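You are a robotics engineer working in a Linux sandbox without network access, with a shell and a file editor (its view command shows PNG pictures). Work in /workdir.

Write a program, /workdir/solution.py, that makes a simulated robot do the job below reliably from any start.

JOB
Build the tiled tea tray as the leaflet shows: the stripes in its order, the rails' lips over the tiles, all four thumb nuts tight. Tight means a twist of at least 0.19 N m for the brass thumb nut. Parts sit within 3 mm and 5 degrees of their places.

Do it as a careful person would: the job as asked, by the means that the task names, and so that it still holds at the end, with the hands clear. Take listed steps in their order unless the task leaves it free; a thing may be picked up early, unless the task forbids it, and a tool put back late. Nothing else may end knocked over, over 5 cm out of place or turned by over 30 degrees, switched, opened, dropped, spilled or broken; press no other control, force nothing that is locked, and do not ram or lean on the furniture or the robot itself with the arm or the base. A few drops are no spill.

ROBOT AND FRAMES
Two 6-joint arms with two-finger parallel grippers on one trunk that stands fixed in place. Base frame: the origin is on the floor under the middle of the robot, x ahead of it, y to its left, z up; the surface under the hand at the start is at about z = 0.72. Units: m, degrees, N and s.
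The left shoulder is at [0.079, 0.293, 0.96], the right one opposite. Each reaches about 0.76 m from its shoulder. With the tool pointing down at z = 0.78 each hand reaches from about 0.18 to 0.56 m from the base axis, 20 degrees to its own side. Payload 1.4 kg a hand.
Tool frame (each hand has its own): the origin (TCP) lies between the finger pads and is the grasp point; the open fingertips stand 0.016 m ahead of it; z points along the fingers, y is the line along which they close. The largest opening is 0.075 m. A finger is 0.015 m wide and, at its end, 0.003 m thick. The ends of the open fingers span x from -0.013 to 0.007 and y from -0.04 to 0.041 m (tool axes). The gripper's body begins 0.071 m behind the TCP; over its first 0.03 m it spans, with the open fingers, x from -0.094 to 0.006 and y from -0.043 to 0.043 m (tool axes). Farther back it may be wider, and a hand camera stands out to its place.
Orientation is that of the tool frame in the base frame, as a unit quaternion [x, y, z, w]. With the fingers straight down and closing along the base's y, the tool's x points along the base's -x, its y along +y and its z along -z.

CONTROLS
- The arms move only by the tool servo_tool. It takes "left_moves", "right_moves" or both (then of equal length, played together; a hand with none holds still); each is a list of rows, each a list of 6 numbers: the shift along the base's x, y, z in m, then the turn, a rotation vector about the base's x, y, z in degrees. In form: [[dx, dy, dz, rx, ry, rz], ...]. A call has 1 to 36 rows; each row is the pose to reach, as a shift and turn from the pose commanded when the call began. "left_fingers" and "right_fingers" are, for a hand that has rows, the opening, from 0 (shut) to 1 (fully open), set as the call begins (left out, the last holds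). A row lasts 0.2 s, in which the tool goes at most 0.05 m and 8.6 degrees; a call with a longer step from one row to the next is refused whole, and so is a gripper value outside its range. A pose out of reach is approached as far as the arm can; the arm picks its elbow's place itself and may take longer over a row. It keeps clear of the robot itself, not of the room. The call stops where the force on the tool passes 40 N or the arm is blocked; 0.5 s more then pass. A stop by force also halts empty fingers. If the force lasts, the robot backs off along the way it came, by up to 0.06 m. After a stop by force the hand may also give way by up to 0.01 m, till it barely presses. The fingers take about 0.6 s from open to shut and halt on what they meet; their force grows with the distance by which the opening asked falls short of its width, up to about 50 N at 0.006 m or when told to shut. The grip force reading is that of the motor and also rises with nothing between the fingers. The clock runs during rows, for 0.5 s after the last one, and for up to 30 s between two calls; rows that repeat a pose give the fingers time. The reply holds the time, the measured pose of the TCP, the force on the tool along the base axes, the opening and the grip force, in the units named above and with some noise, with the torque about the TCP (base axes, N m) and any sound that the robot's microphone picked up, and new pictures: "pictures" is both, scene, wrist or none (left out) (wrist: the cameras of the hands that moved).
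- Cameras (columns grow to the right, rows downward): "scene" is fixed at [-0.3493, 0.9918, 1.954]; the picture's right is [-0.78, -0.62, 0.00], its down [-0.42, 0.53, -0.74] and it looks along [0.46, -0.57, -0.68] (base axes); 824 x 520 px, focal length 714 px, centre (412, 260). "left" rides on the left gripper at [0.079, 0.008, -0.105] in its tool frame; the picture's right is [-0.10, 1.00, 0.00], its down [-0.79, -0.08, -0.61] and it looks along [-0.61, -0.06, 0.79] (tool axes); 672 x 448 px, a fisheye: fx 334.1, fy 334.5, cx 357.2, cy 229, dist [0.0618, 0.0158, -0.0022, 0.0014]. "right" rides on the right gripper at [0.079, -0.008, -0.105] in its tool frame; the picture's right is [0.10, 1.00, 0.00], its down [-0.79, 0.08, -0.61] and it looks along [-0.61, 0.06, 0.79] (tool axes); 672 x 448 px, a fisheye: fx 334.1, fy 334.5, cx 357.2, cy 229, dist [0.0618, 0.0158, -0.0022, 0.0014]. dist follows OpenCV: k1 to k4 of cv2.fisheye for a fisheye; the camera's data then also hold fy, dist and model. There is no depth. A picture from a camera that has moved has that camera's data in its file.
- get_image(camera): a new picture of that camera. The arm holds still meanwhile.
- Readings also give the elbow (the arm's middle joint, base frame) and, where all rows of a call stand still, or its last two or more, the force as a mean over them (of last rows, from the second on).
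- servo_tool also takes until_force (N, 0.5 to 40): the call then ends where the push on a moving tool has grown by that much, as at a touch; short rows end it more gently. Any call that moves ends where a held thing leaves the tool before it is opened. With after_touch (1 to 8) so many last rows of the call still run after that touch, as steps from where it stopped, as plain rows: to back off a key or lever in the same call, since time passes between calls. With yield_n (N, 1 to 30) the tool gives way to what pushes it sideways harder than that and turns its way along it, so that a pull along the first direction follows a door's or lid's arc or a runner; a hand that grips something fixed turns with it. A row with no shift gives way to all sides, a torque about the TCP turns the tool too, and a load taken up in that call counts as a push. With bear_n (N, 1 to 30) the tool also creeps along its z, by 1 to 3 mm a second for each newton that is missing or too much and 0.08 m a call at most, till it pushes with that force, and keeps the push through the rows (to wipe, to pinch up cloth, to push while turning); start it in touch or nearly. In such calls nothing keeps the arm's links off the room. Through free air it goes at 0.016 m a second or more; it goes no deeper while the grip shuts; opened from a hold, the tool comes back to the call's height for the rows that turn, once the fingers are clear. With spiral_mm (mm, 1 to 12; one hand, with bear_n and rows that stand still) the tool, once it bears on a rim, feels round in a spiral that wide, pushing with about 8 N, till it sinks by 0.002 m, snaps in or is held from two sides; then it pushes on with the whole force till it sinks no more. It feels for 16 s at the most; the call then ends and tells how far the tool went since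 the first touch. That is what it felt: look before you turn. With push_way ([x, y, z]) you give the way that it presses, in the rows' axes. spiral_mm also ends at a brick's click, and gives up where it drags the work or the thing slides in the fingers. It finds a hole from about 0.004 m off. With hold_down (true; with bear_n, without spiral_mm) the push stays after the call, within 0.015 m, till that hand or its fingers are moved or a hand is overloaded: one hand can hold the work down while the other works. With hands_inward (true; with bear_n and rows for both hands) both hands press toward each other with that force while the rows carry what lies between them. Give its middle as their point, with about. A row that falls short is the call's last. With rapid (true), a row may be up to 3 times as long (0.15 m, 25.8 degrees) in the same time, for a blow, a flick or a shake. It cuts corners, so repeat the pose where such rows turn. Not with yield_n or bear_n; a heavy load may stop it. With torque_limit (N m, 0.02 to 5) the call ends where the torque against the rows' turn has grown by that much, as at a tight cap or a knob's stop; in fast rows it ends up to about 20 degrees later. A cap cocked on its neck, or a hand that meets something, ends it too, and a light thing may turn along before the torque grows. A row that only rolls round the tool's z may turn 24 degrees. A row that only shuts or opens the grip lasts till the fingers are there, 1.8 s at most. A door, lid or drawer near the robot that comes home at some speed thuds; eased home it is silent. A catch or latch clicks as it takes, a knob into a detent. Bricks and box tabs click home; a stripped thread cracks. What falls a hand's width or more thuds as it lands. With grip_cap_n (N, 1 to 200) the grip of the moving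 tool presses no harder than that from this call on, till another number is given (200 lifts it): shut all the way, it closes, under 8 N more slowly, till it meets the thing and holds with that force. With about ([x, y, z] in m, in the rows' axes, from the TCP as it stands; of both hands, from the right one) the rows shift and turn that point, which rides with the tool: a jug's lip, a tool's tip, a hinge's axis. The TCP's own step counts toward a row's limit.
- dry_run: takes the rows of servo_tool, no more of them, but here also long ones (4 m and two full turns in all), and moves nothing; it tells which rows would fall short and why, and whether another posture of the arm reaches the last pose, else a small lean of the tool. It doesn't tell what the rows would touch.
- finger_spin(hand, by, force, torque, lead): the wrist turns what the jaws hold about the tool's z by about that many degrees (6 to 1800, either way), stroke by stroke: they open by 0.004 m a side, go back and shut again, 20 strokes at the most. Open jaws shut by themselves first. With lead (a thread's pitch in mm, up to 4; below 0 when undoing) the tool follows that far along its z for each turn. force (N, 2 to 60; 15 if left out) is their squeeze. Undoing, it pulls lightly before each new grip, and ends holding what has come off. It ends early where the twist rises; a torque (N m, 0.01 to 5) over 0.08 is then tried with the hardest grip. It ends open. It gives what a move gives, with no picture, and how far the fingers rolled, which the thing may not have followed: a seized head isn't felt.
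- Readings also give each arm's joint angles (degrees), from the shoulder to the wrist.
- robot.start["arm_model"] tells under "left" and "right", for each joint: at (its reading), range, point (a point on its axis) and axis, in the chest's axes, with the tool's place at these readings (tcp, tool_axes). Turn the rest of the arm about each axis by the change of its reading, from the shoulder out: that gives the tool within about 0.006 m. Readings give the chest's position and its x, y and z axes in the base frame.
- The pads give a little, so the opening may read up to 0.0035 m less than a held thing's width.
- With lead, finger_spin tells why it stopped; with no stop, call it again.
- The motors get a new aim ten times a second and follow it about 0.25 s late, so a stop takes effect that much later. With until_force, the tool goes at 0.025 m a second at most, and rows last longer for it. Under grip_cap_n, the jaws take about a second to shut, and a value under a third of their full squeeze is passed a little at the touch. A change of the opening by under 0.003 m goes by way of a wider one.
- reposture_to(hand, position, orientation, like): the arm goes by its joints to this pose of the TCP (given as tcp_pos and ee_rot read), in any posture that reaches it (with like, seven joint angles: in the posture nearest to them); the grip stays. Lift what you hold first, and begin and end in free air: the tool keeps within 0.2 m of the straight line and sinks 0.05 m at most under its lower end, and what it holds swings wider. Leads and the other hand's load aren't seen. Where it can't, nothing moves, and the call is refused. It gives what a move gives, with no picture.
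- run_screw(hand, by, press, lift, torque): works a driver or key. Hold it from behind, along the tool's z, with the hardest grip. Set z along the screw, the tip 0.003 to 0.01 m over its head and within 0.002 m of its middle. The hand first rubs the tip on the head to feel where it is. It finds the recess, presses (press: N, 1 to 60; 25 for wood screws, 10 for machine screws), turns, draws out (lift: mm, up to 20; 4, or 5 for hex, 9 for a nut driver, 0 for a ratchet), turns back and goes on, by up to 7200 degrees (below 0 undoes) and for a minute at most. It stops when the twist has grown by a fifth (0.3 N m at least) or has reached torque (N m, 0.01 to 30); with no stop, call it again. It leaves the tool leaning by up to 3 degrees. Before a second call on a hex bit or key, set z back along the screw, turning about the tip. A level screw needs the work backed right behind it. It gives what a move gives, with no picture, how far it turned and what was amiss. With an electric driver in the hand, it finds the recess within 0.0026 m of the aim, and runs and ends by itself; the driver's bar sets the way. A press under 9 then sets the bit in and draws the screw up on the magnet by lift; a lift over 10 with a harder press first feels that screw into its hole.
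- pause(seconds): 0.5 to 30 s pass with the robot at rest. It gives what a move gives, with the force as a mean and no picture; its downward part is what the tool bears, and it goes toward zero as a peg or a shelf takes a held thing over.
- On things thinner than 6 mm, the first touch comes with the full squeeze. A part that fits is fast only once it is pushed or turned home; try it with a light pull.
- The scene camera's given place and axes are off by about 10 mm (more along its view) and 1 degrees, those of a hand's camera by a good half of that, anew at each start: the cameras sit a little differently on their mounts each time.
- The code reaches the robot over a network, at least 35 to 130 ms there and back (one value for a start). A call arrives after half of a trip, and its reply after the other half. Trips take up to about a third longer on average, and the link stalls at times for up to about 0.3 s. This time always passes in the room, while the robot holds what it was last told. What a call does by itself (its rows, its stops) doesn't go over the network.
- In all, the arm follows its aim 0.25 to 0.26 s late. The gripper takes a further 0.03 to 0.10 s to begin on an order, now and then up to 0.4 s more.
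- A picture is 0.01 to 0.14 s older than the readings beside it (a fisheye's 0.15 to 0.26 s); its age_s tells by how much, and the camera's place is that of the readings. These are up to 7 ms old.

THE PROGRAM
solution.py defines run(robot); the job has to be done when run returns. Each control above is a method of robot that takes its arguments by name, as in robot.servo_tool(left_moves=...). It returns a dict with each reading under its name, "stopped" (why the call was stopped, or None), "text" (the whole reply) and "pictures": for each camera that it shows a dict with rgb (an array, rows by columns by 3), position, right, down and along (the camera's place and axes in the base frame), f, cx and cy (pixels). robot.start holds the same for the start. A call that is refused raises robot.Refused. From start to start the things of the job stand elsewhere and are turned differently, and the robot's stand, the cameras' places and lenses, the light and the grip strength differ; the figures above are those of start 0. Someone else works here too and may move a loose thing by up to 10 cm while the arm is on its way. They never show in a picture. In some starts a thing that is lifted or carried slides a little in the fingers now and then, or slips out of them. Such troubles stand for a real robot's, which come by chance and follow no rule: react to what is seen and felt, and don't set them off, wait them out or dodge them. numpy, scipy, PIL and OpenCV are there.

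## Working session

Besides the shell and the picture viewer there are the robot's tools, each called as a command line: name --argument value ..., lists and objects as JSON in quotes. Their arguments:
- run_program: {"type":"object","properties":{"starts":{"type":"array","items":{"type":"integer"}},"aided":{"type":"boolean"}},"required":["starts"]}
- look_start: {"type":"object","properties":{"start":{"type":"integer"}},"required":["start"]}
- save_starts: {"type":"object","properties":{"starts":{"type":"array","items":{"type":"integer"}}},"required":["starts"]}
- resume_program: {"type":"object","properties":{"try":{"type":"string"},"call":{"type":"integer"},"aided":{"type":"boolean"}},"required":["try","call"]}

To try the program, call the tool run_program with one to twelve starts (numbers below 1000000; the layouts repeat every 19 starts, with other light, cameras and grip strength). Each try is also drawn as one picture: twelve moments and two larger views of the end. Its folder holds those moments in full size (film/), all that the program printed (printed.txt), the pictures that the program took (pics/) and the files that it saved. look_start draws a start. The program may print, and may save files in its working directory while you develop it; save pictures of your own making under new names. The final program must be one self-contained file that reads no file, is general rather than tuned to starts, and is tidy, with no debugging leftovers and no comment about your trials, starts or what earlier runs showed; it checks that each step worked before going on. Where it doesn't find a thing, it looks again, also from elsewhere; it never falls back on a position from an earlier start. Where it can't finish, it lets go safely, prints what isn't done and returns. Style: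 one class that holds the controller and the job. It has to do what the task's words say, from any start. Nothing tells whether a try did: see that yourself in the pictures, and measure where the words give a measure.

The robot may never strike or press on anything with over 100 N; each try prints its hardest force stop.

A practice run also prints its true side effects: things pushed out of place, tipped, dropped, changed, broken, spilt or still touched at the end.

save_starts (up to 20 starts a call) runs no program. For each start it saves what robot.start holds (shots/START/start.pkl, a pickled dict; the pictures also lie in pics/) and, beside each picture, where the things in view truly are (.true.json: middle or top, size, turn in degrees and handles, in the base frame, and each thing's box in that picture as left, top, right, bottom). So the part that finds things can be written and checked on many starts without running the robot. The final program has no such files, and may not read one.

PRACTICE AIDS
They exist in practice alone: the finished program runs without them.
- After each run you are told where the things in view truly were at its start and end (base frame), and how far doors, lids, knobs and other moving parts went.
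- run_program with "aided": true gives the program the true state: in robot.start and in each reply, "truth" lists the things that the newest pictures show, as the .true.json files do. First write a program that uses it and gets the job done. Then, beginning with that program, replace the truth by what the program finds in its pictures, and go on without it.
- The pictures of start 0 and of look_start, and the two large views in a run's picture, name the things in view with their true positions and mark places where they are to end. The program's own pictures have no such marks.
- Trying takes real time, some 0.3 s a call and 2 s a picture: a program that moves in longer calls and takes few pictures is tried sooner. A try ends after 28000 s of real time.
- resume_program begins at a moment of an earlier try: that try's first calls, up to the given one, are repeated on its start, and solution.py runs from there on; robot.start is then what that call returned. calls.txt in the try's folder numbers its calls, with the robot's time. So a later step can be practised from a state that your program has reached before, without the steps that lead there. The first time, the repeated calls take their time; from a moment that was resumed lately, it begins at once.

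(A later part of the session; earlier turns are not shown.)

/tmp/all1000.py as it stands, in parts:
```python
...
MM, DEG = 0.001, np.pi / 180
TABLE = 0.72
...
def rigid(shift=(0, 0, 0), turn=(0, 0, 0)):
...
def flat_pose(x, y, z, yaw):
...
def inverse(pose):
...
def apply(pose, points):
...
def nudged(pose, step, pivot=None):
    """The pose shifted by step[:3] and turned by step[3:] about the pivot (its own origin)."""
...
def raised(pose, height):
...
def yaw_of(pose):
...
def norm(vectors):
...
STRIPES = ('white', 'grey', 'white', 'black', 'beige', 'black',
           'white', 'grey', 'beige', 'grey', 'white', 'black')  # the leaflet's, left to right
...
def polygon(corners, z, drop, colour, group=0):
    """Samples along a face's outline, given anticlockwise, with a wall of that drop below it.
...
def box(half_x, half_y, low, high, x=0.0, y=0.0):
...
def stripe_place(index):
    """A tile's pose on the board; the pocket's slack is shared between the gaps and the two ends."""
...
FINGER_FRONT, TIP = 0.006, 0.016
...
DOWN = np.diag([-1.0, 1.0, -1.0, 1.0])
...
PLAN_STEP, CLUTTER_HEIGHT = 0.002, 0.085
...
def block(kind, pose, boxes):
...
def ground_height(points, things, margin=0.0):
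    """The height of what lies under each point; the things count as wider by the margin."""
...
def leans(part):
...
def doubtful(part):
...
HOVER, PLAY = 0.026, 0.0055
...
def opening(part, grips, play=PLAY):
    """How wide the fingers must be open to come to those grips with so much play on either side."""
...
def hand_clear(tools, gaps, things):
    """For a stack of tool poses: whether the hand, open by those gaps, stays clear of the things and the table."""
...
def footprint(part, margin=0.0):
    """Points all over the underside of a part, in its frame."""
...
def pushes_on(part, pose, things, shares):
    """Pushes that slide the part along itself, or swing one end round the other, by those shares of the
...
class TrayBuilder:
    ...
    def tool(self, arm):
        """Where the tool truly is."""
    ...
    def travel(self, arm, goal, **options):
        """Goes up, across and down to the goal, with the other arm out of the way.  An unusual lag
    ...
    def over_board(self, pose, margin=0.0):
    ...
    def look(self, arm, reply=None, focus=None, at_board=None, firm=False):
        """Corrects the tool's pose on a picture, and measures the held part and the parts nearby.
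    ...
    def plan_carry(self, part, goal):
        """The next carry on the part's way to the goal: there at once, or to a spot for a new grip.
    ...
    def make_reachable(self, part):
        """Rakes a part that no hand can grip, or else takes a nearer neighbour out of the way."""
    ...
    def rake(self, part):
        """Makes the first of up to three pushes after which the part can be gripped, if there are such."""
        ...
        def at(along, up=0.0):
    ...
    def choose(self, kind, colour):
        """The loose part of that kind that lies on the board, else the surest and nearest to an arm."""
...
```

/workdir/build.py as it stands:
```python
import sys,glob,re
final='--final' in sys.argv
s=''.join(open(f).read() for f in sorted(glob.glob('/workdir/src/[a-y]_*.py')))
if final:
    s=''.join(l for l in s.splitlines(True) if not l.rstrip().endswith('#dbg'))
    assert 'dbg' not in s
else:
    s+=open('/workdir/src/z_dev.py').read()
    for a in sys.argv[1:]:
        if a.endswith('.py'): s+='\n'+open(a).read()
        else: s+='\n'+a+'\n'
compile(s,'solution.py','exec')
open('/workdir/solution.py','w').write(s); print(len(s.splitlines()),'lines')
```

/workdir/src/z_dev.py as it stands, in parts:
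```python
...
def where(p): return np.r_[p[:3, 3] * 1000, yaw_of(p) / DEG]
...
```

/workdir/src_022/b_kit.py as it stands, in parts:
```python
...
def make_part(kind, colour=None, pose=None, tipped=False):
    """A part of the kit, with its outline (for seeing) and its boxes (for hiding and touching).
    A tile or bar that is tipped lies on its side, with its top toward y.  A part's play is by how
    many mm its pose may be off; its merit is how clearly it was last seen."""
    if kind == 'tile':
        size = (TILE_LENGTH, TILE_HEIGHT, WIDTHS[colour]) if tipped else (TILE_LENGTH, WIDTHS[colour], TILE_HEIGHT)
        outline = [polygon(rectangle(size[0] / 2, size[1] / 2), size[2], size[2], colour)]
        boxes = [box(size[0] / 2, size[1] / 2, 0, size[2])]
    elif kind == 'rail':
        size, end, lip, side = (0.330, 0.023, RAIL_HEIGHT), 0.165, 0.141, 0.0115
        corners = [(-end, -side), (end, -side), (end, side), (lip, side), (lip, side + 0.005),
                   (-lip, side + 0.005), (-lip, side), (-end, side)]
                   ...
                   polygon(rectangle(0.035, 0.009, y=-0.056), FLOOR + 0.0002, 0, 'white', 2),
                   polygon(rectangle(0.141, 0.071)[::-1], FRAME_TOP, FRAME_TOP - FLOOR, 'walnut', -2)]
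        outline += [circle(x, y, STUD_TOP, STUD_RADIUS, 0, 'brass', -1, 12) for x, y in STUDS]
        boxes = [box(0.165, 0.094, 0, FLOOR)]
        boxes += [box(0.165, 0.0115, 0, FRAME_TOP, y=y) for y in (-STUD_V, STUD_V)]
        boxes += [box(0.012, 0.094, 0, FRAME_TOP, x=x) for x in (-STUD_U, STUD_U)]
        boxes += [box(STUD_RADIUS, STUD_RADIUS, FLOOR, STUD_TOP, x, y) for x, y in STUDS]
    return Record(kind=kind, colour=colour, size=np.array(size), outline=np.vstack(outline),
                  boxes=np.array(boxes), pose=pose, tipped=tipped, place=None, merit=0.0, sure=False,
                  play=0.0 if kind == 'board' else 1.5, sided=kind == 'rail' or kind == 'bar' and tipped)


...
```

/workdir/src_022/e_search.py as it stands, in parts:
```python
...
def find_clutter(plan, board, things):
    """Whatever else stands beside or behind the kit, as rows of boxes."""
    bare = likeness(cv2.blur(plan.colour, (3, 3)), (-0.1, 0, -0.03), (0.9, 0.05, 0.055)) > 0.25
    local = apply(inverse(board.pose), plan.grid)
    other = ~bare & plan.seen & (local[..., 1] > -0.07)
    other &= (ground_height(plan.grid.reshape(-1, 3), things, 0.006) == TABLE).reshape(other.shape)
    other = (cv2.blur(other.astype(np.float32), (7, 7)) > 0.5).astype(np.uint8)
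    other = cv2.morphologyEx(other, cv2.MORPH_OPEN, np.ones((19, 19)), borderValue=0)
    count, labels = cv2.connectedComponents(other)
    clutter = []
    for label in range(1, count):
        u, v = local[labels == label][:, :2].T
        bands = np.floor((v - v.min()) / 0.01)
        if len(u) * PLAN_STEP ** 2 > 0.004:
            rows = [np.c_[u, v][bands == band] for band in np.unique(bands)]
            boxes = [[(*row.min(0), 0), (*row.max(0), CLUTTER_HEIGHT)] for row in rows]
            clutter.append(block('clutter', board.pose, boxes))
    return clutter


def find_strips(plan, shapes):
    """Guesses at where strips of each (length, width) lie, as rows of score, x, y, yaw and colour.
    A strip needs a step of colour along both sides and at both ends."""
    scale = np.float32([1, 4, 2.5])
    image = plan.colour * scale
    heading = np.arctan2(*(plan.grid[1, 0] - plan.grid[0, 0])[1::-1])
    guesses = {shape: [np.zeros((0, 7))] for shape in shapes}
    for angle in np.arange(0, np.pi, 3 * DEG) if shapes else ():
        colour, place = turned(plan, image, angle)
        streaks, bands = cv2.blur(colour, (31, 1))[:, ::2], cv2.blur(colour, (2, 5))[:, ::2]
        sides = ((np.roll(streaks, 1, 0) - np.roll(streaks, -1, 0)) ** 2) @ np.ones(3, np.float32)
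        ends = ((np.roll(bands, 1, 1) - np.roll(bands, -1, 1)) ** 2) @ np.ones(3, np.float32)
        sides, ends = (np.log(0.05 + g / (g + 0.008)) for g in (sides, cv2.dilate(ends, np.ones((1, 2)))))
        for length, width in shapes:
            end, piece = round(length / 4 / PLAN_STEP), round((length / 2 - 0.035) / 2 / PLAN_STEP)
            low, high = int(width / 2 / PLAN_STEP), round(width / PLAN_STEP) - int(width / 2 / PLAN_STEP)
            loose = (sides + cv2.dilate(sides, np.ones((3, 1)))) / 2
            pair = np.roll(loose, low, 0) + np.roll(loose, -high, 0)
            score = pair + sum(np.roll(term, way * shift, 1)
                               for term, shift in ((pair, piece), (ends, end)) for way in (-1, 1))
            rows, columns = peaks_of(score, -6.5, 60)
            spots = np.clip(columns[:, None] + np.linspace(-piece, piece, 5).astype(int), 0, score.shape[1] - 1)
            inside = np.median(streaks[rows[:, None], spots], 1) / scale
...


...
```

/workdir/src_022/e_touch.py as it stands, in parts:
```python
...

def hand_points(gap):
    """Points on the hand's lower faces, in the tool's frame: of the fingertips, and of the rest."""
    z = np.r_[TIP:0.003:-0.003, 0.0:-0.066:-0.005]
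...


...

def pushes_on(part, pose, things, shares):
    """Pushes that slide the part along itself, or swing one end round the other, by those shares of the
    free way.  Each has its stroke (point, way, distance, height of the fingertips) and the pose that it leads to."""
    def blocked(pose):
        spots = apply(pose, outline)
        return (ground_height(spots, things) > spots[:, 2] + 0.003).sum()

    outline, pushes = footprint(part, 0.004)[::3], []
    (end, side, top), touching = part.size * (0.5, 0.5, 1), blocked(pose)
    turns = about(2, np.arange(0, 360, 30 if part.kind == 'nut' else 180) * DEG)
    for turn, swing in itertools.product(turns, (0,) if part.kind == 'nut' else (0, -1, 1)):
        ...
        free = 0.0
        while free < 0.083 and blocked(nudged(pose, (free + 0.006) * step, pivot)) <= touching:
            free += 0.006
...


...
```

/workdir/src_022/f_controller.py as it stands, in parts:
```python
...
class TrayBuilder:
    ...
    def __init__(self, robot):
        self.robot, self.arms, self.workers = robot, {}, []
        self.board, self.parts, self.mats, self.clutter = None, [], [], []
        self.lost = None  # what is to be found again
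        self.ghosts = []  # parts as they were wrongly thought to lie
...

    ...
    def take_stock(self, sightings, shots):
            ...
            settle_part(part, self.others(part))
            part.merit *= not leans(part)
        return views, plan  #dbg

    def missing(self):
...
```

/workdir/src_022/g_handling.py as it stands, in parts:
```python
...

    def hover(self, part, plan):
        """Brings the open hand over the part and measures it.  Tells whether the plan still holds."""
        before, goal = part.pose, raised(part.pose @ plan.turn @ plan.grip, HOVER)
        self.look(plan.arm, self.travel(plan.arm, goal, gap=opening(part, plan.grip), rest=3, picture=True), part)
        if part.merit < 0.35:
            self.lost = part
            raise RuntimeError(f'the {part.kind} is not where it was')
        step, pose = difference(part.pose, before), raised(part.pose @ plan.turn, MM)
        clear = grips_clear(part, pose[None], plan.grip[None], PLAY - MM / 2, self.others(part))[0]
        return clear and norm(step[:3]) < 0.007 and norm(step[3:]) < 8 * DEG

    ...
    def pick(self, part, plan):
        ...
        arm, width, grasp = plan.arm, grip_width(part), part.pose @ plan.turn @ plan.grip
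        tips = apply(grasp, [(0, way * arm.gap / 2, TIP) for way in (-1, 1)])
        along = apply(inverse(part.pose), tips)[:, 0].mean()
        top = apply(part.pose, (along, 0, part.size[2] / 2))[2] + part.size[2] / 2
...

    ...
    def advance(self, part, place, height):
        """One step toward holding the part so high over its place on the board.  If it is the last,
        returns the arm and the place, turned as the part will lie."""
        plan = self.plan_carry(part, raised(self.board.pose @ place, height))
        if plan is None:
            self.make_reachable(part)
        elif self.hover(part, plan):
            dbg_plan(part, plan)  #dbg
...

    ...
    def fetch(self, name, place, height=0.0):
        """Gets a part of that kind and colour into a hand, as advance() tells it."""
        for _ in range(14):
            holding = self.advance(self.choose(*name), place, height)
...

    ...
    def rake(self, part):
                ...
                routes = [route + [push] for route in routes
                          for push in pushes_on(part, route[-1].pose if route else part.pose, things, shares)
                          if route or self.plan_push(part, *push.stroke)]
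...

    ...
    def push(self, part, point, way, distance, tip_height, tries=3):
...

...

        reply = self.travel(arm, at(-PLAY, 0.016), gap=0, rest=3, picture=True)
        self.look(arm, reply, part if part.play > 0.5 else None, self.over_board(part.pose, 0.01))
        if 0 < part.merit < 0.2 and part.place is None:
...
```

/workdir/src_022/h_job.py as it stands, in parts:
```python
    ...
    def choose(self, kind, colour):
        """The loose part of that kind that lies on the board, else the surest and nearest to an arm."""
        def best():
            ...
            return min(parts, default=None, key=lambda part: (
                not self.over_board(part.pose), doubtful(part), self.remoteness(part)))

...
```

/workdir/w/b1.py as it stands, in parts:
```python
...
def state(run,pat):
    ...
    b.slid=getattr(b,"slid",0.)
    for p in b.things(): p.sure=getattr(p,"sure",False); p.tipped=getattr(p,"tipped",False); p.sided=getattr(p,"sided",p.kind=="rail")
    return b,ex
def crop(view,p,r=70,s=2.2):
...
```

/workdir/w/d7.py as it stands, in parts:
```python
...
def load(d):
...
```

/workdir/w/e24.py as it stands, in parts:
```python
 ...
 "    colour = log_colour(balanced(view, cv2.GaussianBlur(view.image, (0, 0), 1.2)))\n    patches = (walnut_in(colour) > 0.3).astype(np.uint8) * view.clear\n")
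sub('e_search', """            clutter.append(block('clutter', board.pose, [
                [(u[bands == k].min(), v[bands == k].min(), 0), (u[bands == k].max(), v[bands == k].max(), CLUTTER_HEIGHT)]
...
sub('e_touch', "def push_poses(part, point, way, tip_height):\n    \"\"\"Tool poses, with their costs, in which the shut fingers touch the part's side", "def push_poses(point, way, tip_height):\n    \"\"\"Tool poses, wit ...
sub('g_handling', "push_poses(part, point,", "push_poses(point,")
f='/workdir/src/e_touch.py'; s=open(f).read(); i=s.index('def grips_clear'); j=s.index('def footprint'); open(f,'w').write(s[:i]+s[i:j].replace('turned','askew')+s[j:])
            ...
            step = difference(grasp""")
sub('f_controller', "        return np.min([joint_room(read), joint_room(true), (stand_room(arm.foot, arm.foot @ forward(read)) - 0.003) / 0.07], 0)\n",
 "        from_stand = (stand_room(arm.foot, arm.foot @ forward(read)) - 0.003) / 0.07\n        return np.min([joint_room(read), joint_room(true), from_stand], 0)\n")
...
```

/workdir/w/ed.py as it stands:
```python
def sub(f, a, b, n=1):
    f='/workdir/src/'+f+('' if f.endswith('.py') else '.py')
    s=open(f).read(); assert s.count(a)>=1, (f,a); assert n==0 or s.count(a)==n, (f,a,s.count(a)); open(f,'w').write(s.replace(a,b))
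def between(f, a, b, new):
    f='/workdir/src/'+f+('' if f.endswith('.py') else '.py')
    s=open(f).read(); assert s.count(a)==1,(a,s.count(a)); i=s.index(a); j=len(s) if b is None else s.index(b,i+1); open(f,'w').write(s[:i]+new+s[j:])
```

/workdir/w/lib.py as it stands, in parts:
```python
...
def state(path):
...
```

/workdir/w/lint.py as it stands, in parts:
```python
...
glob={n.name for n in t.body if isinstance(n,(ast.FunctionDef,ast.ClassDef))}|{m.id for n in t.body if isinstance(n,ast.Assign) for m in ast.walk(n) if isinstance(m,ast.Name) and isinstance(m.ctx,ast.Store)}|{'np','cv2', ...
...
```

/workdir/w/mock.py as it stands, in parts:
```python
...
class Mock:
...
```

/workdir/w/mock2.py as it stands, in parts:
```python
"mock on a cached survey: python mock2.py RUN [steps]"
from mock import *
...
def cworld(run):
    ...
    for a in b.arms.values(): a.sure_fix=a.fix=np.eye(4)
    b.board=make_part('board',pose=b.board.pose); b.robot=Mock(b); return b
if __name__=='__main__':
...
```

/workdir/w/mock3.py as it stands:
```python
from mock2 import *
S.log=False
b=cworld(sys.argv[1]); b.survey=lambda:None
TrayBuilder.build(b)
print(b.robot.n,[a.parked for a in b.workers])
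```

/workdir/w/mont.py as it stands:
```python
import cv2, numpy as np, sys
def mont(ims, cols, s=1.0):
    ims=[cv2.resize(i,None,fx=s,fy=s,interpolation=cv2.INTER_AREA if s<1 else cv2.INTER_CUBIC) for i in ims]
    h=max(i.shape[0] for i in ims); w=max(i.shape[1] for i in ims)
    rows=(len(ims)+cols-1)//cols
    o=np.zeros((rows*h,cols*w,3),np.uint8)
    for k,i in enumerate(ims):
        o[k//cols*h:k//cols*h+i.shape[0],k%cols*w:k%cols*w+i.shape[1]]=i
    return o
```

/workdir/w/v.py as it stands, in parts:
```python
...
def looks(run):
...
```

```bash
cd /workdir/w && cat lib.py | head -40; ls ../cache; ls ../runs/020_start139/st | tr '\n' ' '; cat > g1.py <<'E'
from b1 import *
np.set_printoptions(suppress=True,precision=0)
for run in sorted(glob.glob('/workdir/runs/02[01]_start*')):
    run=run.split('/')[-1]
    try: b,_=state(run,'step1.'[:-1])
    except Exception as e: print(run,'x'); continue
    out=[]
    for m in b.mats:
        lo,hi=m.boxes[0]
        c=apply(inverse(b.board.pose)@m.pose,[(x,y,0) for x in (lo[0],hi[0]) for y in (lo[1],hi[1])])
        out.append(np.r_[c[:,0].min(),c[:,0].max(),c[:,1].min(),c[:,1].max()]*1000)
    print(run,int(run.split('start')[1])%19,where(b.board.pose),*out)
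E
OMP_NUM_THREADS=1 python g1.py
```

```text
import sys,glob,pickle,json,time,os
sys.path.insert(0,'/workdir/w')
_src=''.join(open(_f).read() for _f in sorted(glob.glob('/workdir/src/[a-z]_*.py'))); open('/tmp/all%d.py'%os.getuid(),'w').write(_src)
exec(compile(_src,'/tmp/all%d.py'%os.getuid(),'exec'))
from mont import mont
from geo import load, truth
np.set_printoptions(suppress=True,precision=2,linewidth=190)
def show_rgb(view,gain=150):
    return (255*np.clip(balanced(view,view.image)[...,::-1]*np.array([.72,1,1.18])*gain/255,0,1)**.75).astype(np.uint8)
def draw(view,parts,scale=1,others=(),gain=150,mask=True):
    im=show_rgb(view,gain)
    if mask:
        cs,_=cv2.findContours(view.clear,cv2.RETR_LIST,cv2.CHAIN_APPROX_NONE); cv2.drawContours(im,cs,-1,(255,120,0),1)
    im=cv2.resize(im,None,fx=scale,fy=scale,interpolation=cv2.INTER_CUBIC)
    for p in parts:
        e=measure(view,p,[q for q in (*parts,*others) if q is not p],3)
        if e is None: continue
        w,_=agreement(e,1.3)
        for u,k in zip(project(view,e.points),w):
            cv2.circle(im,tuple(np.round(((u+.5)*scale-.5)*16).astype(int).tolist()),int(14+5*scale),(0,255,0) if k>.35 else (0,0,255),-1,cv2.LINE_AA,4)
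    return im
def plan_rgb(plan,gain=150):
    c=plan.colour; g=c[...,0]; b=(c[...,2]+g)  # log channels
    M=np.array([[0, 1, 0], [1, -1.7, 0.7], [0, -1, 1]])
    rgb=np.exp(c@np.linalg.inv(M).T)*plan.seen[...,None]
    return np.ascontiguousarray((255*np.clip(rgb[...,::-1]*np.array([.72,1,1.18])*gain/255,0,1)**.75).astype(np.uint8).transpose(1,0,2)[::-1])
def tpose(t):
    "true pose of a truth entry as a part"
    n=t['name']; c=t['centre']; a=t['yaw']*DEG; z=t['foot_top_z'][0]
    if 'board' in n: return make_part('board',pose=flat_pose(c[0],c[1],z,a))
    if 'tile' in n: return make_part('tile',n.split()[1],flat_pose(c[0],c[1],c[2]-.005,a+np.pi/2))
    if 'rail' in n: return make_part('rail',pose=flat_pose(c[0],c[1],z,a)@rigid((0,-.0025,0)))
    if 'bar' in n: return make_part('bar',pose=flat_pose(c[0],c[1],z,a+np.pi/2))
def rundir(r): return r if '/' in r else '/workdir/runs/'+r
def replies(r,want=None):
    "call number -> (name, args, reply); pictures decoded only for the wanted calls"
    out={}; f=open(rundir(r)+'/replies.pkl','rb')
    while True:
        try: n,name,k,rep=pickle.load(f)
        except (EOFError,pickle.UnpicklingError): break
012_start59.pkl
012_start67.pkl
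014_start76.pkl
014_start78.pkl
014_start91.pkl
015_start100.pkl
015_start101.pkl
015_start102.pkl
015_start103.pkl
015_start104.pkl
015_start105.pkl
015_start106.pkl
015_start95.pkl
015_start96.pkl
015_start97.pkl
015_start98.pkl
015_start99.pkl
017_start115.pkl
0000_step0.pkl 0028_shots.pkl 0028_step1.pkl 0045_step2.pkl 0059_step3.pkl 0073_step4.pkl 0089_step5.pkl 0104_step6.pkl 0118_step7.pkl 0132_step8.pkl 0145_step9.pkl 0158_step10.pkl 0173_step11.pkl 0189_step12.pkl 0208_step13.pkl 0213_inspect.pkl 0213_step14.pkl 0246_inspect.pkl 0246_step15.pkl 0270_inspect.pkl 0270_step16.pkl 0292_inspect.pkl 0292_step17.pkl 0314_inspect.pkl 0314_step18.pkl 0383_step19.pkl 0397_scan.pkl 0455_step20.pkl 0509_step21.pkl 0566_end.pkl 020_start130 16 [ 471. -109.  720.  -90.] [-427. -191. -119.  185.] [ 201.  437. -125.  221.]
020_start131 17 [463. -11. 720. -87.] [-639. -525.  191.  417.] [-442. -190. -106.  210.] [ 190.  436. -132.  218.]
020_start132 18 [377.   2. 720. -89.] [-420. -178. -107.  202.] [ 206.  448. -116.  232.]
020_start133 0 [420. -59. 720. -90.] [-429. -185. -119.  192.] [ 201.  433. -115.  227.]
020_start135 2 [426.  51. 720. -86.] [-428. -175. -107.  211.] [ 200.  453. -144.  213.]
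020_start136 3 [428.  42. 720. -89.] [-428. -181. -121.  192.] [ 199.  446. -137.  215.]
020_start137 4 [363.  26. 720. -93.] [-433. -187. -123.  190.] [ 197.  433. -113.  229.]
020_start138 5 [466.  84. 720. -95.] [-442. -186. -146.  176.] [176. 439. -92. 268.]
020_start139 6 [384. -14. 720. -90.] [-431. -193. -115.  191.] [ 201.  433. -113.  229.]
020_start140 7 [459.  -2. 720. -91.] [-418. -178. -101.  208.] [ 219.  453. -109.  233.]
020_start141 8 [474.  98. 720. -89.] [-639. -549.  161.  417.] [-439. -199. -108.  199.] [ 201.  435. -113.  227.]
020_start951 1 [ 363. -376.  720. -135.] [-425. -193. -113.  189.] [ 195.  431. -113.  229.]
021_start142 9 [449. -53. 720. -90.] [-423. -184.  -93.  214.] [ 206.  452. -112.  237.]
021_start143 10 [475. -54. 720. -89.] [-424. -176. -124.  188.] [ 204.  451. -144.  205.]
021_start144 11 [ 428. -103.  720.  -89.] [-431. -195. -113.  191.] [ 199.  433. -115.  231.]
021_start145 12 [427.  40. 720. -90.] [-639. -559.  163.  417.] [-429. -193. -115.  191.] [ 199.  433. -113.  229.]
021_start146 13 [445.  -6. 720. -90.] [-641. -556.  221.  419.] [-445. -185. -117.  205.] [ 192.  434. -102.  246.]
021_start147 14 [468. -10. 720. -90.] [-437. -193. -119.  191.] [ 197.  433. -115.  227.]
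021_start148 15 [464. -13. 720. -96.] [-658. -535.  113.  426.] [-445. -178. -149.  178.] [173. 446. -87. 280.]
021_start149 16 [ 472. -109.  720.  -90.] [-429. -193. -119.  185.] [ 203.  435. -124.  220.]
021_start150 17 [463. -18. 720. -88.] [-639. -555.  191.  417.] [-442. -190. -106.  210.] [ 190.  437. -133.  219.]
021_start151 18 [377.   4. 720. -89.] [-420. -178. -107.  201.] [ 211.  448. -117.  232.]
021_start152 0 [419. -63. 720. -90.] [-430. -185. -119.  191.] [ 201.  433. -115.  229.]
021_start153 1 [ 363. -375.  720. -135.] [-423. -193. -113.  189.] [ 197.  433. -113.  229.]
```

```bash
cd /workdir/w && cat > e26.py <<'E'
from ed import *
sub('e_search','''def find_strips(plan, shapes):''','''def sure_table(board, things):
    """A polygon within which there surely is table: round the things, and a little way behind them."""
    corners = np.vstack([apply(thing.pose, list(itertools.product(*thing.boxes[0].T))) for thing in things])
    return cv2.convexHull(np.float32(np.vstack([corners, corners + 0.1 * board.pose[:3, 1]])[:, :2]))


def depth_within(polygon, pose):
    return cv2.pointPolygonTest(polygon, pose[:2, 3].tolist(), True)


def find_strips(plan, shapes):''')
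sub('e_touch','''def pushes_on(part, pose, things, shares):
    """Pushes that slide the part along itself, or swing one end round the other, by those shares of the
    free way.  Each has its stroke (point, way, distance, height of the fingertips) and the pose that it leads to."""
    def blocked(pose):
        spots = apply(pose, outline)
        return (ground_height(spots, things) > spots[:, 2] + 0.003).sum()

    outline, pushes = footprint(part, 0.004)[::3], []
    (end, side, top), touching = part.size * (0.5, 0.5, 1), blocked(pose)
''','''def pushes_on(part, pose, things, table, shares):
    """Pushes that slide the part along itself, or swing one end round the other, by those shares of the free way
    on the table.  Each has its stroke (point, way, distance, height of the fingertips) and the pose it leads to."""
    def contacts(pose):
        spots = apply(pose, outline)
        return (ground_height(spots, things) > spots[:, 2] + 0.003).sum()

    def allowed(pose):
        return depth_within(table, pose) >= depth and contacts(pose) <= touching

    outline, pushes, depth = footprint(part, 0.004)[::3], [], min(depth_within(table, pose), 0.005)
    (end, side, top), touching = part.size * (0.5, 0.5, 1), contacts(pose)
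''')
sub('e_touch','''blocked(nudged(pose, (free + 0.006) * step, pivot)) <= touching:''','''allowed(nudged(pose, (free + 0.006) * step, pivot)):''')
sub('g_handling','''route[-1].pose if route else part.pose, things, shares)''','''route[-1].pose if route else part.pose, things, self.table, shares)''')
sub('f_controller','''        self.board, self.parts, self.mats, self.clutter = None, [], [], []
''','''        self.table, self.board, self.parts, self.mats, self.clutter = None, None, [], [], []
''')
sub('f_controller','''            part.merit *= not leans(part)
''','''            part.merit *= not leans(part)
        self.table = sure_table(board, [board, *self.mats, *(part for part in self.parts if not doubtful(part))])
''')
E
python e26.py
python - <<'E'
s=open('b1.py').read()
s=s.replace('''    return b,ex''','''    if b.board and getattr(b,'table',None) is None: b.table=sure_table(b.board,[b.board,*b.mats,*(p for p in b.parts if not doubtful(p))])
    return b,ex''',1)
open('b1.py','w').write(s)
s=open('mock2.py').read()
s=s.replace("b.robot=Mock(b); return b","b.table=sure_table(b.board,[b.board,*b.mats,*b.parts]); b.robot=Mock(b); return b")
open('mock2.py','w').write(s)
E
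grep -h RAKE ../runs/02[01]_*/log.txt ../runs/019_*/log.txt | wc -l; grep RAKE ../runs/02[01]_*/log.txt ../runs/019_*/log.txt | cut -c9-200
```

```text
35
020_start130/log.txt: 279 1001.6 RAKE tile-beige [583.6 158.9 729.1 178.0] merit 11.13 [634.0 157.2 729.1 178.0]
020_start131/log.txt: 161  393.2 RAKE tile-grey [690.6 187.1 720.0 -80.0] merit 7.32 [705.2 104.4 720.0 -80.0] [671.1 86.9 720.0 -45.7]
020_start131/log.txt: 168  435.1 RAKE tile-grey [700.9 104.4 719.3 -85.2] merit 10.76 [665.3 90.0 719.3 -50.9]
020_start131/log.txt: 217  566.8 RAKE tile-grey [767.0 349.7 720.0 74.0] merit 10.56 [731.0 375.9 720.0 34.0]
020_start133/log.txt: 151  351.4 RAKE tile-beige [661.0 249.1 720.0 85.4] merit 8.04 [667.8 332.8 720.0 85.4] [652.0 336.1 720.0 71.2]
020_start133/log.txt: 159  388.6 RAKE tile-beige [669.7 328.8 720.3 83.8] merit 11.48 [654.0 332.5 720.3 69.6]
020_start133/log.txt: 168  418.7 RAKE tile-beige [653.2 333.0 720.0 71.5] merit 11.13 [676.4 319.4 720.0 47.6]
020_start133/log.txt: 173  442.4 RAKE tile-beige [653.2 333.1 720.1 71.6] merit 11.13 [676.4 319.5 720.1 47.7]
020_start138/log.txt: 189  440.9 RAKE tile-black [728.4 228.9 720.0 -71.5] merit 11.13 [705.1 215.2 720.0 -47.4]
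020_start951/log.txt: 113  279.9 RAKE tile-black [636.6 -54.5 728.0 -45.6] merit 11.57 [619.0 -36.5 728.0 -45.6]
020_start951/log.txt: 206  477.0 RAKE tile-white [716.5 -194.2 728.0 -45.7] merit 8.35 [712.1 -198.9 728.0 -40.0] [647.7 -144.9 728.0 -40.0]
020_start951/log.txt: 214  517.7 RAKE tile-white [712.1 -199.4 728.2 -40.2] merit 10.56 [648.0 -145.1 728.2 -40.2]
020_start951/log.txt: 230  606.0 RAKE tile-grey [746.1 -165.9 728.0 -45.3] merit 7.72 [730.6 -190.3 728.0 -19.6]
021_start144/log.txt: 261  550.4 RAKE tile-black [679.5 178.6 720.0 -77.4] merit 11.63 [668.4 175.1 720.0 -67.1]
021_start145/log.txt: 218  431.0 RAKE tile-black [707.0 338.2 720.0 -73.5] merit 10.97 [679.4 321.7 720.0 -44.9]
021_start148/log.txt: 207  427.1 RAKE tile-white [714.0 86.5 720.0 -91.8] merit 10.56 [672.0 72.7 720.0 -52.0]
021_start150/log.txt: 148  332.7 RAKE tile-grey [694.0 177.2 720.0 -80.9] merit 7.32 [707.3 94.2 720.0 -80.9] [672.9 77.3 720.0 -46.6]
021_start150/log.txt: 155  361.3 RAKE tile-grey [701.9 94.7 719.2 -86.1] merit 10.76 [666.1 80.9 719.2 -51.8]
021_start150/log.txt: 214  494.4 RAKE tile-grey [773.0 338.3 720.0 73.0] merit 10.47 [737.5 365.2 720.0 32.9]
021_start152/log.txt: 153  330.4 RAKE tile-beige [663.6 241.8 720.0 84.9] merit 6.48 [682.4 237.3 720.0 67.8] [668.3 245.1 720.0 53.6]
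021_start152/log.txt: 160  356.1 RAKE tile-beige [664.6 241.4 720.0 84.3] merit 6.62 [683.2 236.7 720.0 67.2] [669.3 244.8 720.0 53.0]
021_start152/log.txt: 167  382.6 RAKE tile-beige [686.5 236.7 719.7 67.1] merit 9.07 [672.6 244.7 719.7 52.9] [682.0 235.9 719.7 41.5]
021_start152/log.txt: 177  409.3 RAKE tile-beige [670.4 243.4 719.5 55.0] merit 11.59 [680.2 235.0 719.5 43.6]
021_start152/log.txt: 184  432.2 RAKE tile-beige [670.2 243.5 719.5 54.8] merit 11.59 [679.9 235.1 719.5 43.4]
021_start153/log.txt:  89  207.1 RAKE tile-black [634.1 -51.9 728.0 -45.3] merit 11.57 [616.4 -34.0 728.0 -45.3]
021_start153/log.txt: 197  400.1 RAKE tile-white [715.1 -190.9 728.0 -45.5] merit 8.35 [710.7 -195.7 728.0 -39.8] [646.2 -141.9 728.0 -39.8]
021_start153/log.txt: 206  425.3 RAKE tile-white [709.0 -196.2 728.2 -40.2] merit 10.56 [644.8 -142.0 728.2 -40.2]
021_start153/log.txt: 222  480.1 RAKE tile-grey [748.2 -162.4 728.0 -46.7] merit 8.87 [731.0 -189.5 728.0 -18.1]
019_start119/log.txt: 190  436.5 RAKE tile-black [727.7 232.4 720.0 -71.1] merit 11.13 [704.4 218.5 720.0 -47.1]
019_start125/log.txt: 229  552.3 RAKE tile-black [678.5 180.9 720.0 -77.4] merit 11.63 [667.4 177.4 720.0 -67.1]
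019_start126/log.txt: 204  468.9 RAKE tile-black [707.7 337.0 720.0 -73.8] merit 10.97 [680.0 320.7 720.0 -45.2]
019_start134/log.txt:  95  238.7 RAKE tile-black [626.8 -38.7 728.0 -43.8] merit 11.57 [608.6 -21.3 728.0 -43.8]
019_start134/log.txt: 199  450.4 RAKE tile-white [710.8 -175.1 728.0 -43.9] merit 8.30 [650.3 -116.9 728.0 -43.9] [645.0 -123.0 728.0 -36.8]
019_start134/log.txt: 207  489.0 RAKE tile-white [656.1 -117.5 727.8 -45.5] merit 11.63 [648.5 -126.3 727.8 -35.3]
019_start134/log.txt: 226  562.1 RAKE tile-grey [739.4 -146.4 728.0 -43.8] merit 8.98 [724.5 -171.2 728.0 -18.1]
```

```bash
cd /workdir/w && cat > g2.py <<'E'
from b1 import *
import re
for f in sorted(glob.glob('/workdir/runs/0[12][019]_start*/log.txt')):
    run=f.split('/')[-2]
    L=[l for l in open(f) if 'RAKE' in l]
    if not L or run<'019': continue
    b,_=state(run,'step1')
    for l in L:
        ps=[np.array(list(map(float,x.split())))/1000 for x in re.findall(r'\[([^\]]*)\]',l)]
        print(run,[round(1000*depth_within(b.table,rigid(p[:3]))) for p in ps])
E
OMP_NUM_THREADS=1 python g2.py
cat > g3.py <<'E'
"a tile in the gap between the board and the mat"
from b1 import *
from multiprocessing import Pool
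def one(a):
    run,step,colour,v=a
    b,_=state(run,step); S=globals()['_S']
    for arm in b.arms.values(): arm.held=None
    mat=min((m for m in b.mats), key=lambda m: norm((m.pose-b.board.pose@rigid((-.31,.04,0)))[:2,3]))
    us=np.arange(-.166,-.25,-.001)
    h=ground_height(apply(b.board.pose,np.c_[us,0*us+v,0*us]),[mat]); edge=us[np.argmax(h>TABLE)]
    part=[p for p in b.parts if p.colour==colour and p.place is None][0]
    x,y,_=apply(b.board.pose,((edge-.165)/2,v,0))
    part.pose=flat_pose(x,y,TABLE,yaw_of(b.board.pose)+np.pi/2)
    out=[run,step,colour,v,'gap %.0f'%((-.165-edge)*1000)]
    b.push=lambda *a,**k: None; b.find_again=lambda p: None
    goal=b.board.pose@stripe_place(11)
    t=time.time()
    for k in range(4):
        plan=b.plan_carry(part,goal)
        if plan: out.append('GRIP'); break
        if not b.rake(part): out.append('STUCK'); break
        out.append('rake->%s'%np.round(where(inverse(b.board.pose)@part.pose)))
    return out+[round(time.time()-t)]
jobs=[(r,s,c,v) for r in ('020_start139','021_start147','021_start142') for s in ('step7','step11') for c in ('white','black') for v in (-.015,.05)]
with Pool(os.cpu_count()) as p:
    for o in p.imap(one,jobs): print(*o,flush=True)
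E
nproc; OMP_NUM_THREADS=1 timeout 550 python g3.py
```

```text
019_start119 [106, 132]
019_start125 [107, 118]
019_start126 [182, 206]
019_start134 [7, 7]
019_start134 [48, 48, 56]
019_start134 [44, 56]
019_start134 [8, 36]
020_start130 [172, 130]
020_start131 [201, 174, 205]
020_start131 [178, 211]
020_start131 [151, 191]
020_start133 [118, 39, 36]
020_start133 [43, 39]
020_start133 [39, 52]
020_start133 [39, 52]
020_start138 [106, 132]
020_start951 [7, 7]
020_start951 [48, 55, 63]
020_start951 [55, 63]
020_start951 [7, 36]
021_start144 [106, 118]
021_start145 [183, 207]
021_start148 [218, 256]
021_start150 [197, 170, 201]
021_start150 [176, 209]
021_start150 [146, 185]
021_start152 [119, 100, 114]
021_start152 [118, 99, 113]
021_start152 [96, 110, 100]
021_start152 [112, 102]
021_start152 [112, 102]
021_start153 [7, 7]
021_start153 [48, 54, 62]
021_start153 [56, 63]
021_start153 [4, 35]
2multiprocessing.pool.RemoteTraceback: 
"""
Traceback (most recent call last):
  File "/workdir/w/g3.py", line 6, in one
    b,_=state(run,step); S=globals()['_S']
                           ~~~~~~~~~^^^^^^
KeyError: '_S'
"""

The above exception was the direct cause of the following exception:

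Traceback (most recent call last):
  File "/workdir/w/g3.py", line 26, in <module>
    for o in p.imap(one,jobs): print(*o,flush=True)
             ~~~~~~^^^^^^^^^^
KeyError: '_S'
```

```bash
cd /workdir/w && cat > e27.py <<'E'
from ed import *
sub('e_search','''def depth_within(polygon, pose):
    return cv2.pointPolygonTest(polygon, pose[:2, 3].tolist(), True)


''','''def overhang(table, part, pose):
    """By how much the middle stretch of the part lies beyond that polygon."""
    ends = apply(pose, np.outer((-0.2, 0.2), part.size * (1, 0, 0)))
    return max(0.0, *(-cv2.pointPolygonTest(table, end[:2].tolist(), True) for end in ends))


''')
sub('e_touch','''        return depth_within(table, pose) >= depth and contacts(pose) <= touching

    outline, pushes, depth = footprint(part, 0.004)[::3], [], min(depth_within(table, pose), 0.005)
''','''        return overhang(table, part, pose) < beyond + 0.002 and contacts(pose) <= touching

    outline, pushes, beyond = footprint(part, 0.004)[::3], [], overhang(table, part, pose)
''')
E
python e27.py; sed -i "s/; S=globals()\['_S'\]//" g3.py; OMP_NUM_THREADS=1 timeout 550 python g3.py
```

```text
020_start139 step7 white -0.015 gap 29 STUCK 5
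020_start139 step7 white 0.05 gap 29 STUCK 3
020_start139 step7 black -0.015 gap 29 rake->[-179.   69.    0.   90.] GRIP 5
020_start139 step7 black 0.05 gap 29 GRIP 2
020_start139 step11 white -0.015 gap 29 rake->[-179.   69.    0.   90.] rake->[-179.  153.    0.   90.] rake->[-179.  193.    0.   90.] GRIP 12
020_start139 step11 white 0.05 gap 29 STUCK 3
020_start139 step11 black -0.015 gap 29 rake->[-179.   69.    0.   90.] GRIP 7
020_start139 step11 black 0.05 gap 29 GRIP 4
021_start147 step7 white -0.015 gap 32 rake->[-181.  -93.    0.   90.] GRIP 1
021_start147 step7 white 0.05 gap 31 rake->[-181.  -34.    0.   90.] rake->[-181.  -88.    0.   90.] GRIP 2
021_start147 step7 black -0.015 gap 32 rake->[-181.  -62.    0.   90.] GRIP 2
021_start147 step7 black 0.05 gap 31 GRIP 2
021_start147 step11 white -0.015 gap 32 rake->[-181.  -93.    0.   90.] GRIP 1
021_start147 step11 white 0.05 gap 31 rake->[-181.  -34.    0.   90.] rake->[-181.  -88.    0.   90.] GRIP 2
021_start147 step11 black -0.015 gap 32 rake->[-181.  -62.    0.   90.] GRIP 2
021_start147 step11 black 0.05 gap 31 GRIP 3
021_start142 step7 white -0.015 gap 21 rake->[-176.  -75.    0.   90.] GRIP 3
021_start142 step7 white 0.05 gap 21 STUCK 4
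021_start142 step7 black -0.015 gap 21 rake->[-176.  -45.    0.   90.] GRIP 3
021_start142 step7 black 0.05 gap 21 GRIP 2
021_start142 step11 white -0.015 gap 21 rake->[-176.  -75.    0.   90.] GRIP 3
021_start142 step11 white 0.05 gap 21 STUCK 4
021_start142 step11 black -0.015 gap 21 rake->[-176.  -45.    0.   90.] GRIP 3
021_start142 step11 black 0.05 gap 21 GRIP 4
```

```bash
cd /workdir/w && cat > e28.py <<'E'
from ed import *
sub('b_kit','''    many mm its pose may be off; its merit is how clearly it was last seen."""''',
 '''    many mm its pose may be off; its merit is how clearly it was last seen; it is awkward if no grip serves."""''')
sub('b_kit','''merit=0.0, sure=False,
''','''merit=0.0, sure=False, awkward=False,
''')
sub('h_job','''        """The loose part of that kind that lies on the board, else the surest and nearest to an arm."""''',
 '''        """The loose part of that kind that lies on the board, else the handiest, surest and nearest to an arm."""''')
sub('h_job','''not self.over_board(part.pose), doubtful(part),''','''not self.over_board(part.pose), part.awkward, doubtful(part),''')
sub('g_handling','''        returns the arm and the place, turned as the part will lie."""
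        plan = self.plan_carry(part, raised(self.board.pose @ place, height))
        if plan is None:
            self.make_reachable(part)
''','''        returns the arm and the place, turned as the part will lie.  An awkward part is left for last."""
        plan = self.plan_carry(part, raised(self.board.pose @ place, height))
        if plan is None and not part.awkward:
            part.awkward = True
        elif plan is None:
            self.make_reachable(part)
''')
sub('g_handling','for _ in range(14):','for _ in range(22):')
sub('g_handling','''    def hover(self, part, plan):
''','''    def snagged(self, part, tool, gap, reach):
        """Notes that the fingers have met something unseen, within that reach of their tips."""
        self.lost = part
        self.snags += [block('snag', rigid(tip), [box(reach, reach, 0, 0.004)]) for tip in fingertips(tool, gap)]
        return RuntimeError(f'something beside the {part.kind} is in the way of the fingers')

    def approach(self, arm, part, goal, gap):
        """Takes the empty hand to a goal over the part.  Returns the reply, with a picture."""
        reply = self.travel(arm, goal, gap=gap, rest=3, picture=True, may_stop=part.place is None)
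        if reply['stopped']:
            raise self.snagged(part, self.tool(arm), gap, 0.02)
        return reply

    def hover(self, part, plan):
''')
sub('g_handling','''self.look(plan.arm, self.travel(plan.arm, goal, gap=opening(part, plan.grip), rest=3, picture=True), part)''',
 '''self.look(plan.arm, self.approach(plan.arm, part, goal, opening(part, plan.grip)), part)''')
sub('g_handling','''        tips = apply(grasp, [(0, way * arm.gap / 2, TIP) for way in (-1, 1)])
''','''        tips = fingertips(grasp, arm.gap)
''')
sub('g_handling','''            self.lost = part
            self.snags += [block('snag', rigid(tip), [box(0.003, 0.003, 0, 0.004)]) for tip in tips]
            raise RuntimeError(f'something beside the {part.kind} is in the way of the fingers')
''','''            raise self.snagged(part, grasp, arm.gap, 0.003)
''')
sub('g_handling','''        reply = self.travel(arm, at(-PLAY, 0.016), gap=0, rest=3, picture=True)
''','''        reply = self.approach(arm, part, at(-PLAY, 0.016), 0)
''')
sub('e_touch','''def hand_points(gap):''','''def fingertips(tool, gap):
    return apply(tool, [(0, way * gap / 2, TIP) for way in (-1, 1)])


def hand_points(gap):''')
sub('e_search','''    """Whatever else stands beside or behind the kit, as rows of boxes."""
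''','''    """Whatever else stands beside or behind the kit, as rows of boxes.  The floor shows before the kit,
    so the search ends short of that, and what reaches so far is taken to go on a little."""
''')
sub('e_search','''            boxes = [[(*row.min(0), 0), (*row.max(0), CLUTTER_HEIGHT)] for row in rows]
''','''            boxes = np.array([[(*row.min(0), 0), (*row.max(0), CLUTTER_HEIGHT)] for row in rows])
            boxes[0, 0, 1] -= 0.07 * (v.min() < -0.065)
''')
E
python e28.py
sed -i 's/p.sure=getattr(p,"sure",False);/p.sure=getattr(p,"sure",False); p.awkward=False;/' b1.py
cat > g4.py <<'E'
from b1 import *
for d in sorted(glob.glob('/workdir/runs/02[01]_start*')):
    run=d.split('/')[-1]; b,_=state(run,'step1')
    ext=[]
    for c in b.clutter:
        if c.boxes[0,0,1]<-.065:
            bx=c.boxes[0].copy(); bx[1,1]=bx[0,1]; bx[0,1]-=.07; ext.append(block('clutter',c.pose,[bx]))
    f=open(d+'/looks.pkl','rb'); L=[]
    while True:
        try: L.append(pickle.load(f))
        except EOFError: break
    tools=np.array([l[4] for l in L]); gaps=np.array([l[5] for l in L])
    low=tools[:,2,3]<TABLE+.07
    bad=~hand_clear(tools,gaps,ext)&hand_clear(tools,gaps,[]) | low&~hand_clear(raised(tools,-HOVER),gaps,ext)&hand_clear(raised(tools,-HOVER),gaps,[])
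    print(run,[np.round(e.boxes[0,:,0]*1000).tolist() for e in ext],'bad',[L[i][0] for i in np.flatnonzero(bad)])
E
OMP_NUM_THREADS=1 python g4.py
```

```text
020_start130 [[-640.0, -476.0]] bad [75]
020_start131 [[-640.0, -534.0]] bad []
020_start132 [[-640.0, -472.0]] bad []
020_start133 [[-640.0, -470.0]] bad []
020_start135 [[-640.0, -478.0]] bad []
020_start136 [[-640.0, -464.0]] bad []
020_start137 [[-640.0, -468.0]] bad []
020_start138 [[-640.0, -478.0]] bad []
020_start139 [[-640.0, -478.0]] bad []
020_start140 [[-640.0, -462.0]] bad []
020_start141 [[-640.0, -486.0]] bad []
020_start951 [[-640.0, -530.0]] bad []
021_start142 [[-640.0, -488.0]] bad []
021_start143 [[-640.0, -460.0]] bad []
021_start144 [[-640.0, -478.0]] bad []
021_start145 [[-640.0, -482.0]] bad []
021_start146 [[-640.0, -496.0]] bad []
021_start147 [[-640.0, -468.0]] bad [77]
021_start148 [[-640.0, -470.0]] bad []
021_start149 [[-640.0, -468.0]] bad [72]
021_start150 [[-640.0, -498.0]] bad []
021_start151 [[-640.0, -458.0]] bad []
021_start152 [[-640.0, -478.0]] bad []
021_start153 [[-640.0, -476.0]] bad []
```

```bash
cd /workdir/w && cat > g5.py <<'E'
from b1 import *
for run,call in (('020_start130',75),('021_start147',77),('021_start149',72)):
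    fs=sorted(glob.glob('/workdir/runs/%s/st/*step*.pkl'%run)); f=[x for x in fs if int(x.split('/')[-1][:4])<call][-1]
    name=f.split('/')[-1][:-4]; k=int(name.split('step')[1])-1
    b,_=state(run,name)
    for e in (0,1):
        if e:
            for c in b.clutter: c.boxes[0,0,1]-=.07*(c.boxes[0,0,1]<-.065)
        part=b.choose('tile',STRIPES[k]); plan=b.plan_carry(part,b.board.pose@stripe_place(k))
        print(run,name,e,where(part.pose),plan and (round(plan.cost,2),plan.grip[0,3],cv2.Rodrigues((plan.grip@DOWN)[:3,:3])[0].ravel()/DEG,plan.spot is not None))
E
OMP_NUM_THREADS=1 python g5.py; cd ..; python build.py --final; python w/lint.py; cd w; (OMP_NUM_THREADS=1 python mock2.py 015_start101 | tail -3) & (OMP_NUM_THREADS=1 python mock3.py 017_start115 | tail -5); wait
```

```text
020_start130 0074_step4 0 [395.16 326.25 726.78  -0.71] (np.float64(0.85), np.float64(-0.03441019769307198), array([  0., -16.,   0.]), False)
020_start130 0074_step4 1 [395.16 326.25 726.78  -0.71] (np.float64(1.31), np.float64(-0.06222676961536105), array([ 0., -8.,  0.]), False)
021_start147 0076_step4 0 [432.15 416.05 728.    -1.36] (np.float64(0.32), np.float64(-0.03222676961536104), array([ 0., -8.,  0.]), False)
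021_start147 0076_step4 1 [432.15 416.05 728.    -1.36] (np.float64(1.35), np.float64(-0.022226769615361037), array([ 6.99, -7.99, -0.49]), True)
021_start149 0071_step4 0 [395.38 325.95 726.31  -0.88] (np.float64(0.85), np.float64(-0.03441019769307198), array([  0., -16.,   0.]), False)
021_start149 0071_step4 1 [395.38 325.95 726.31  -0.88] (np.float64(2.38), np.float64(-0.06222676961536105), array([ 6.99, -7.99, -0.49]), True)
2711 lines
long Counter({120: 1}) 1
unused method __init__
unused fn run
fields unread []
trailing 0
A nut is tight, at 0.37 N m.
 403  916.4 NUT 0.80 [0.0 0.0] 0.00
calls 403 pics 214 sim 916.400000000004 cpu 15.589176416397095
A nut is tight, at 0.37 N m.
A nut is tight, at 0.37 N m.
A nut is tight, at 0.37 N m.
The tray is built.
476 [True]
```

```bash
cd /workdir/w && cat > e29.py <<'E'
from ed import *
sub('e_search','''            boxes = np.array([[(*row.min(0), 0), (*row.max(0), CLUTTER_HEIGHT)] for row in rows])
            boxes[0, 0, 1] -= 0.07 * (v.min() < -0.065)
''','''            boxes = [[(*row.min(0), 0), (*row.max(0), CLUTTER_HEIGHT)] for row in rows]
            if v.min() < -0.065:
                boxes.append(np.add(boxes[0], [(0.025, -0.07, 0), (-0.025, 0, 0)]))
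''')
E
python e29.py; sed -i 's/bx\[0,1\]-=.07;/bx[0,1]-=.07; bx[:,0]+=(.025,-.025);/' g4.py; OMP_NUM_THREADS=1 python g4.py | grep -v 'bad \[\]'
python - <<'E'
s=open('g5.py').read()
s=s.replace("c.boxes[0,0,1]-=.07*(c.boxes[0,0,1]<-.065)","c.boxes=np.vstack([c.boxes,c.boxes[:int(c.boxes[0,0,1]<-.065)]+np.array([(.025,-.07,0),(-.025,0,0)])])")
open('g5.py','w').write(s)
E
OMP_NUM_THREADS=1 python g5.py
```

```text
020_start130 0074_step4 0 [395.16 326.25 726.78  -0.71] (np.float64(0.85), np.float64(-0.03441019769307198), array([  0., -16.,   0.]), False)
020_start130 0074_step4 1 [395.16 326.25 726.78  -0.71] (np.float64(0.85), np.float64(-0.03441019769307198), array([  0., -16.,   0.]), False)
021_start147 0076_step4 0 [432.15 416.05 728.    -1.36] (np.float64(0.32), np.float64(-0.03222676961536104), array([ 0., -8.,  0.]), False)
021_start147 0076_step4 1 [432.15 416.05 728.    -1.36] (np.float64(0.32), np.float64(-0.03222676961536104), array([ 0., -8.,  0.]), False)
021_start149 0071_step4 0 [395.38 325.95 726.31  -0.88] (np.float64(0.85), np.float64(-0.03441019769307198), array([  0., -16.,   0.]), False)
021_start149 0071_step4 1 [395.38 325.95 726.31  -0.88] (np.float64(0.85), np.float64(-0.03441019769307198), array([  0., -16.,   0.]), False)
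```

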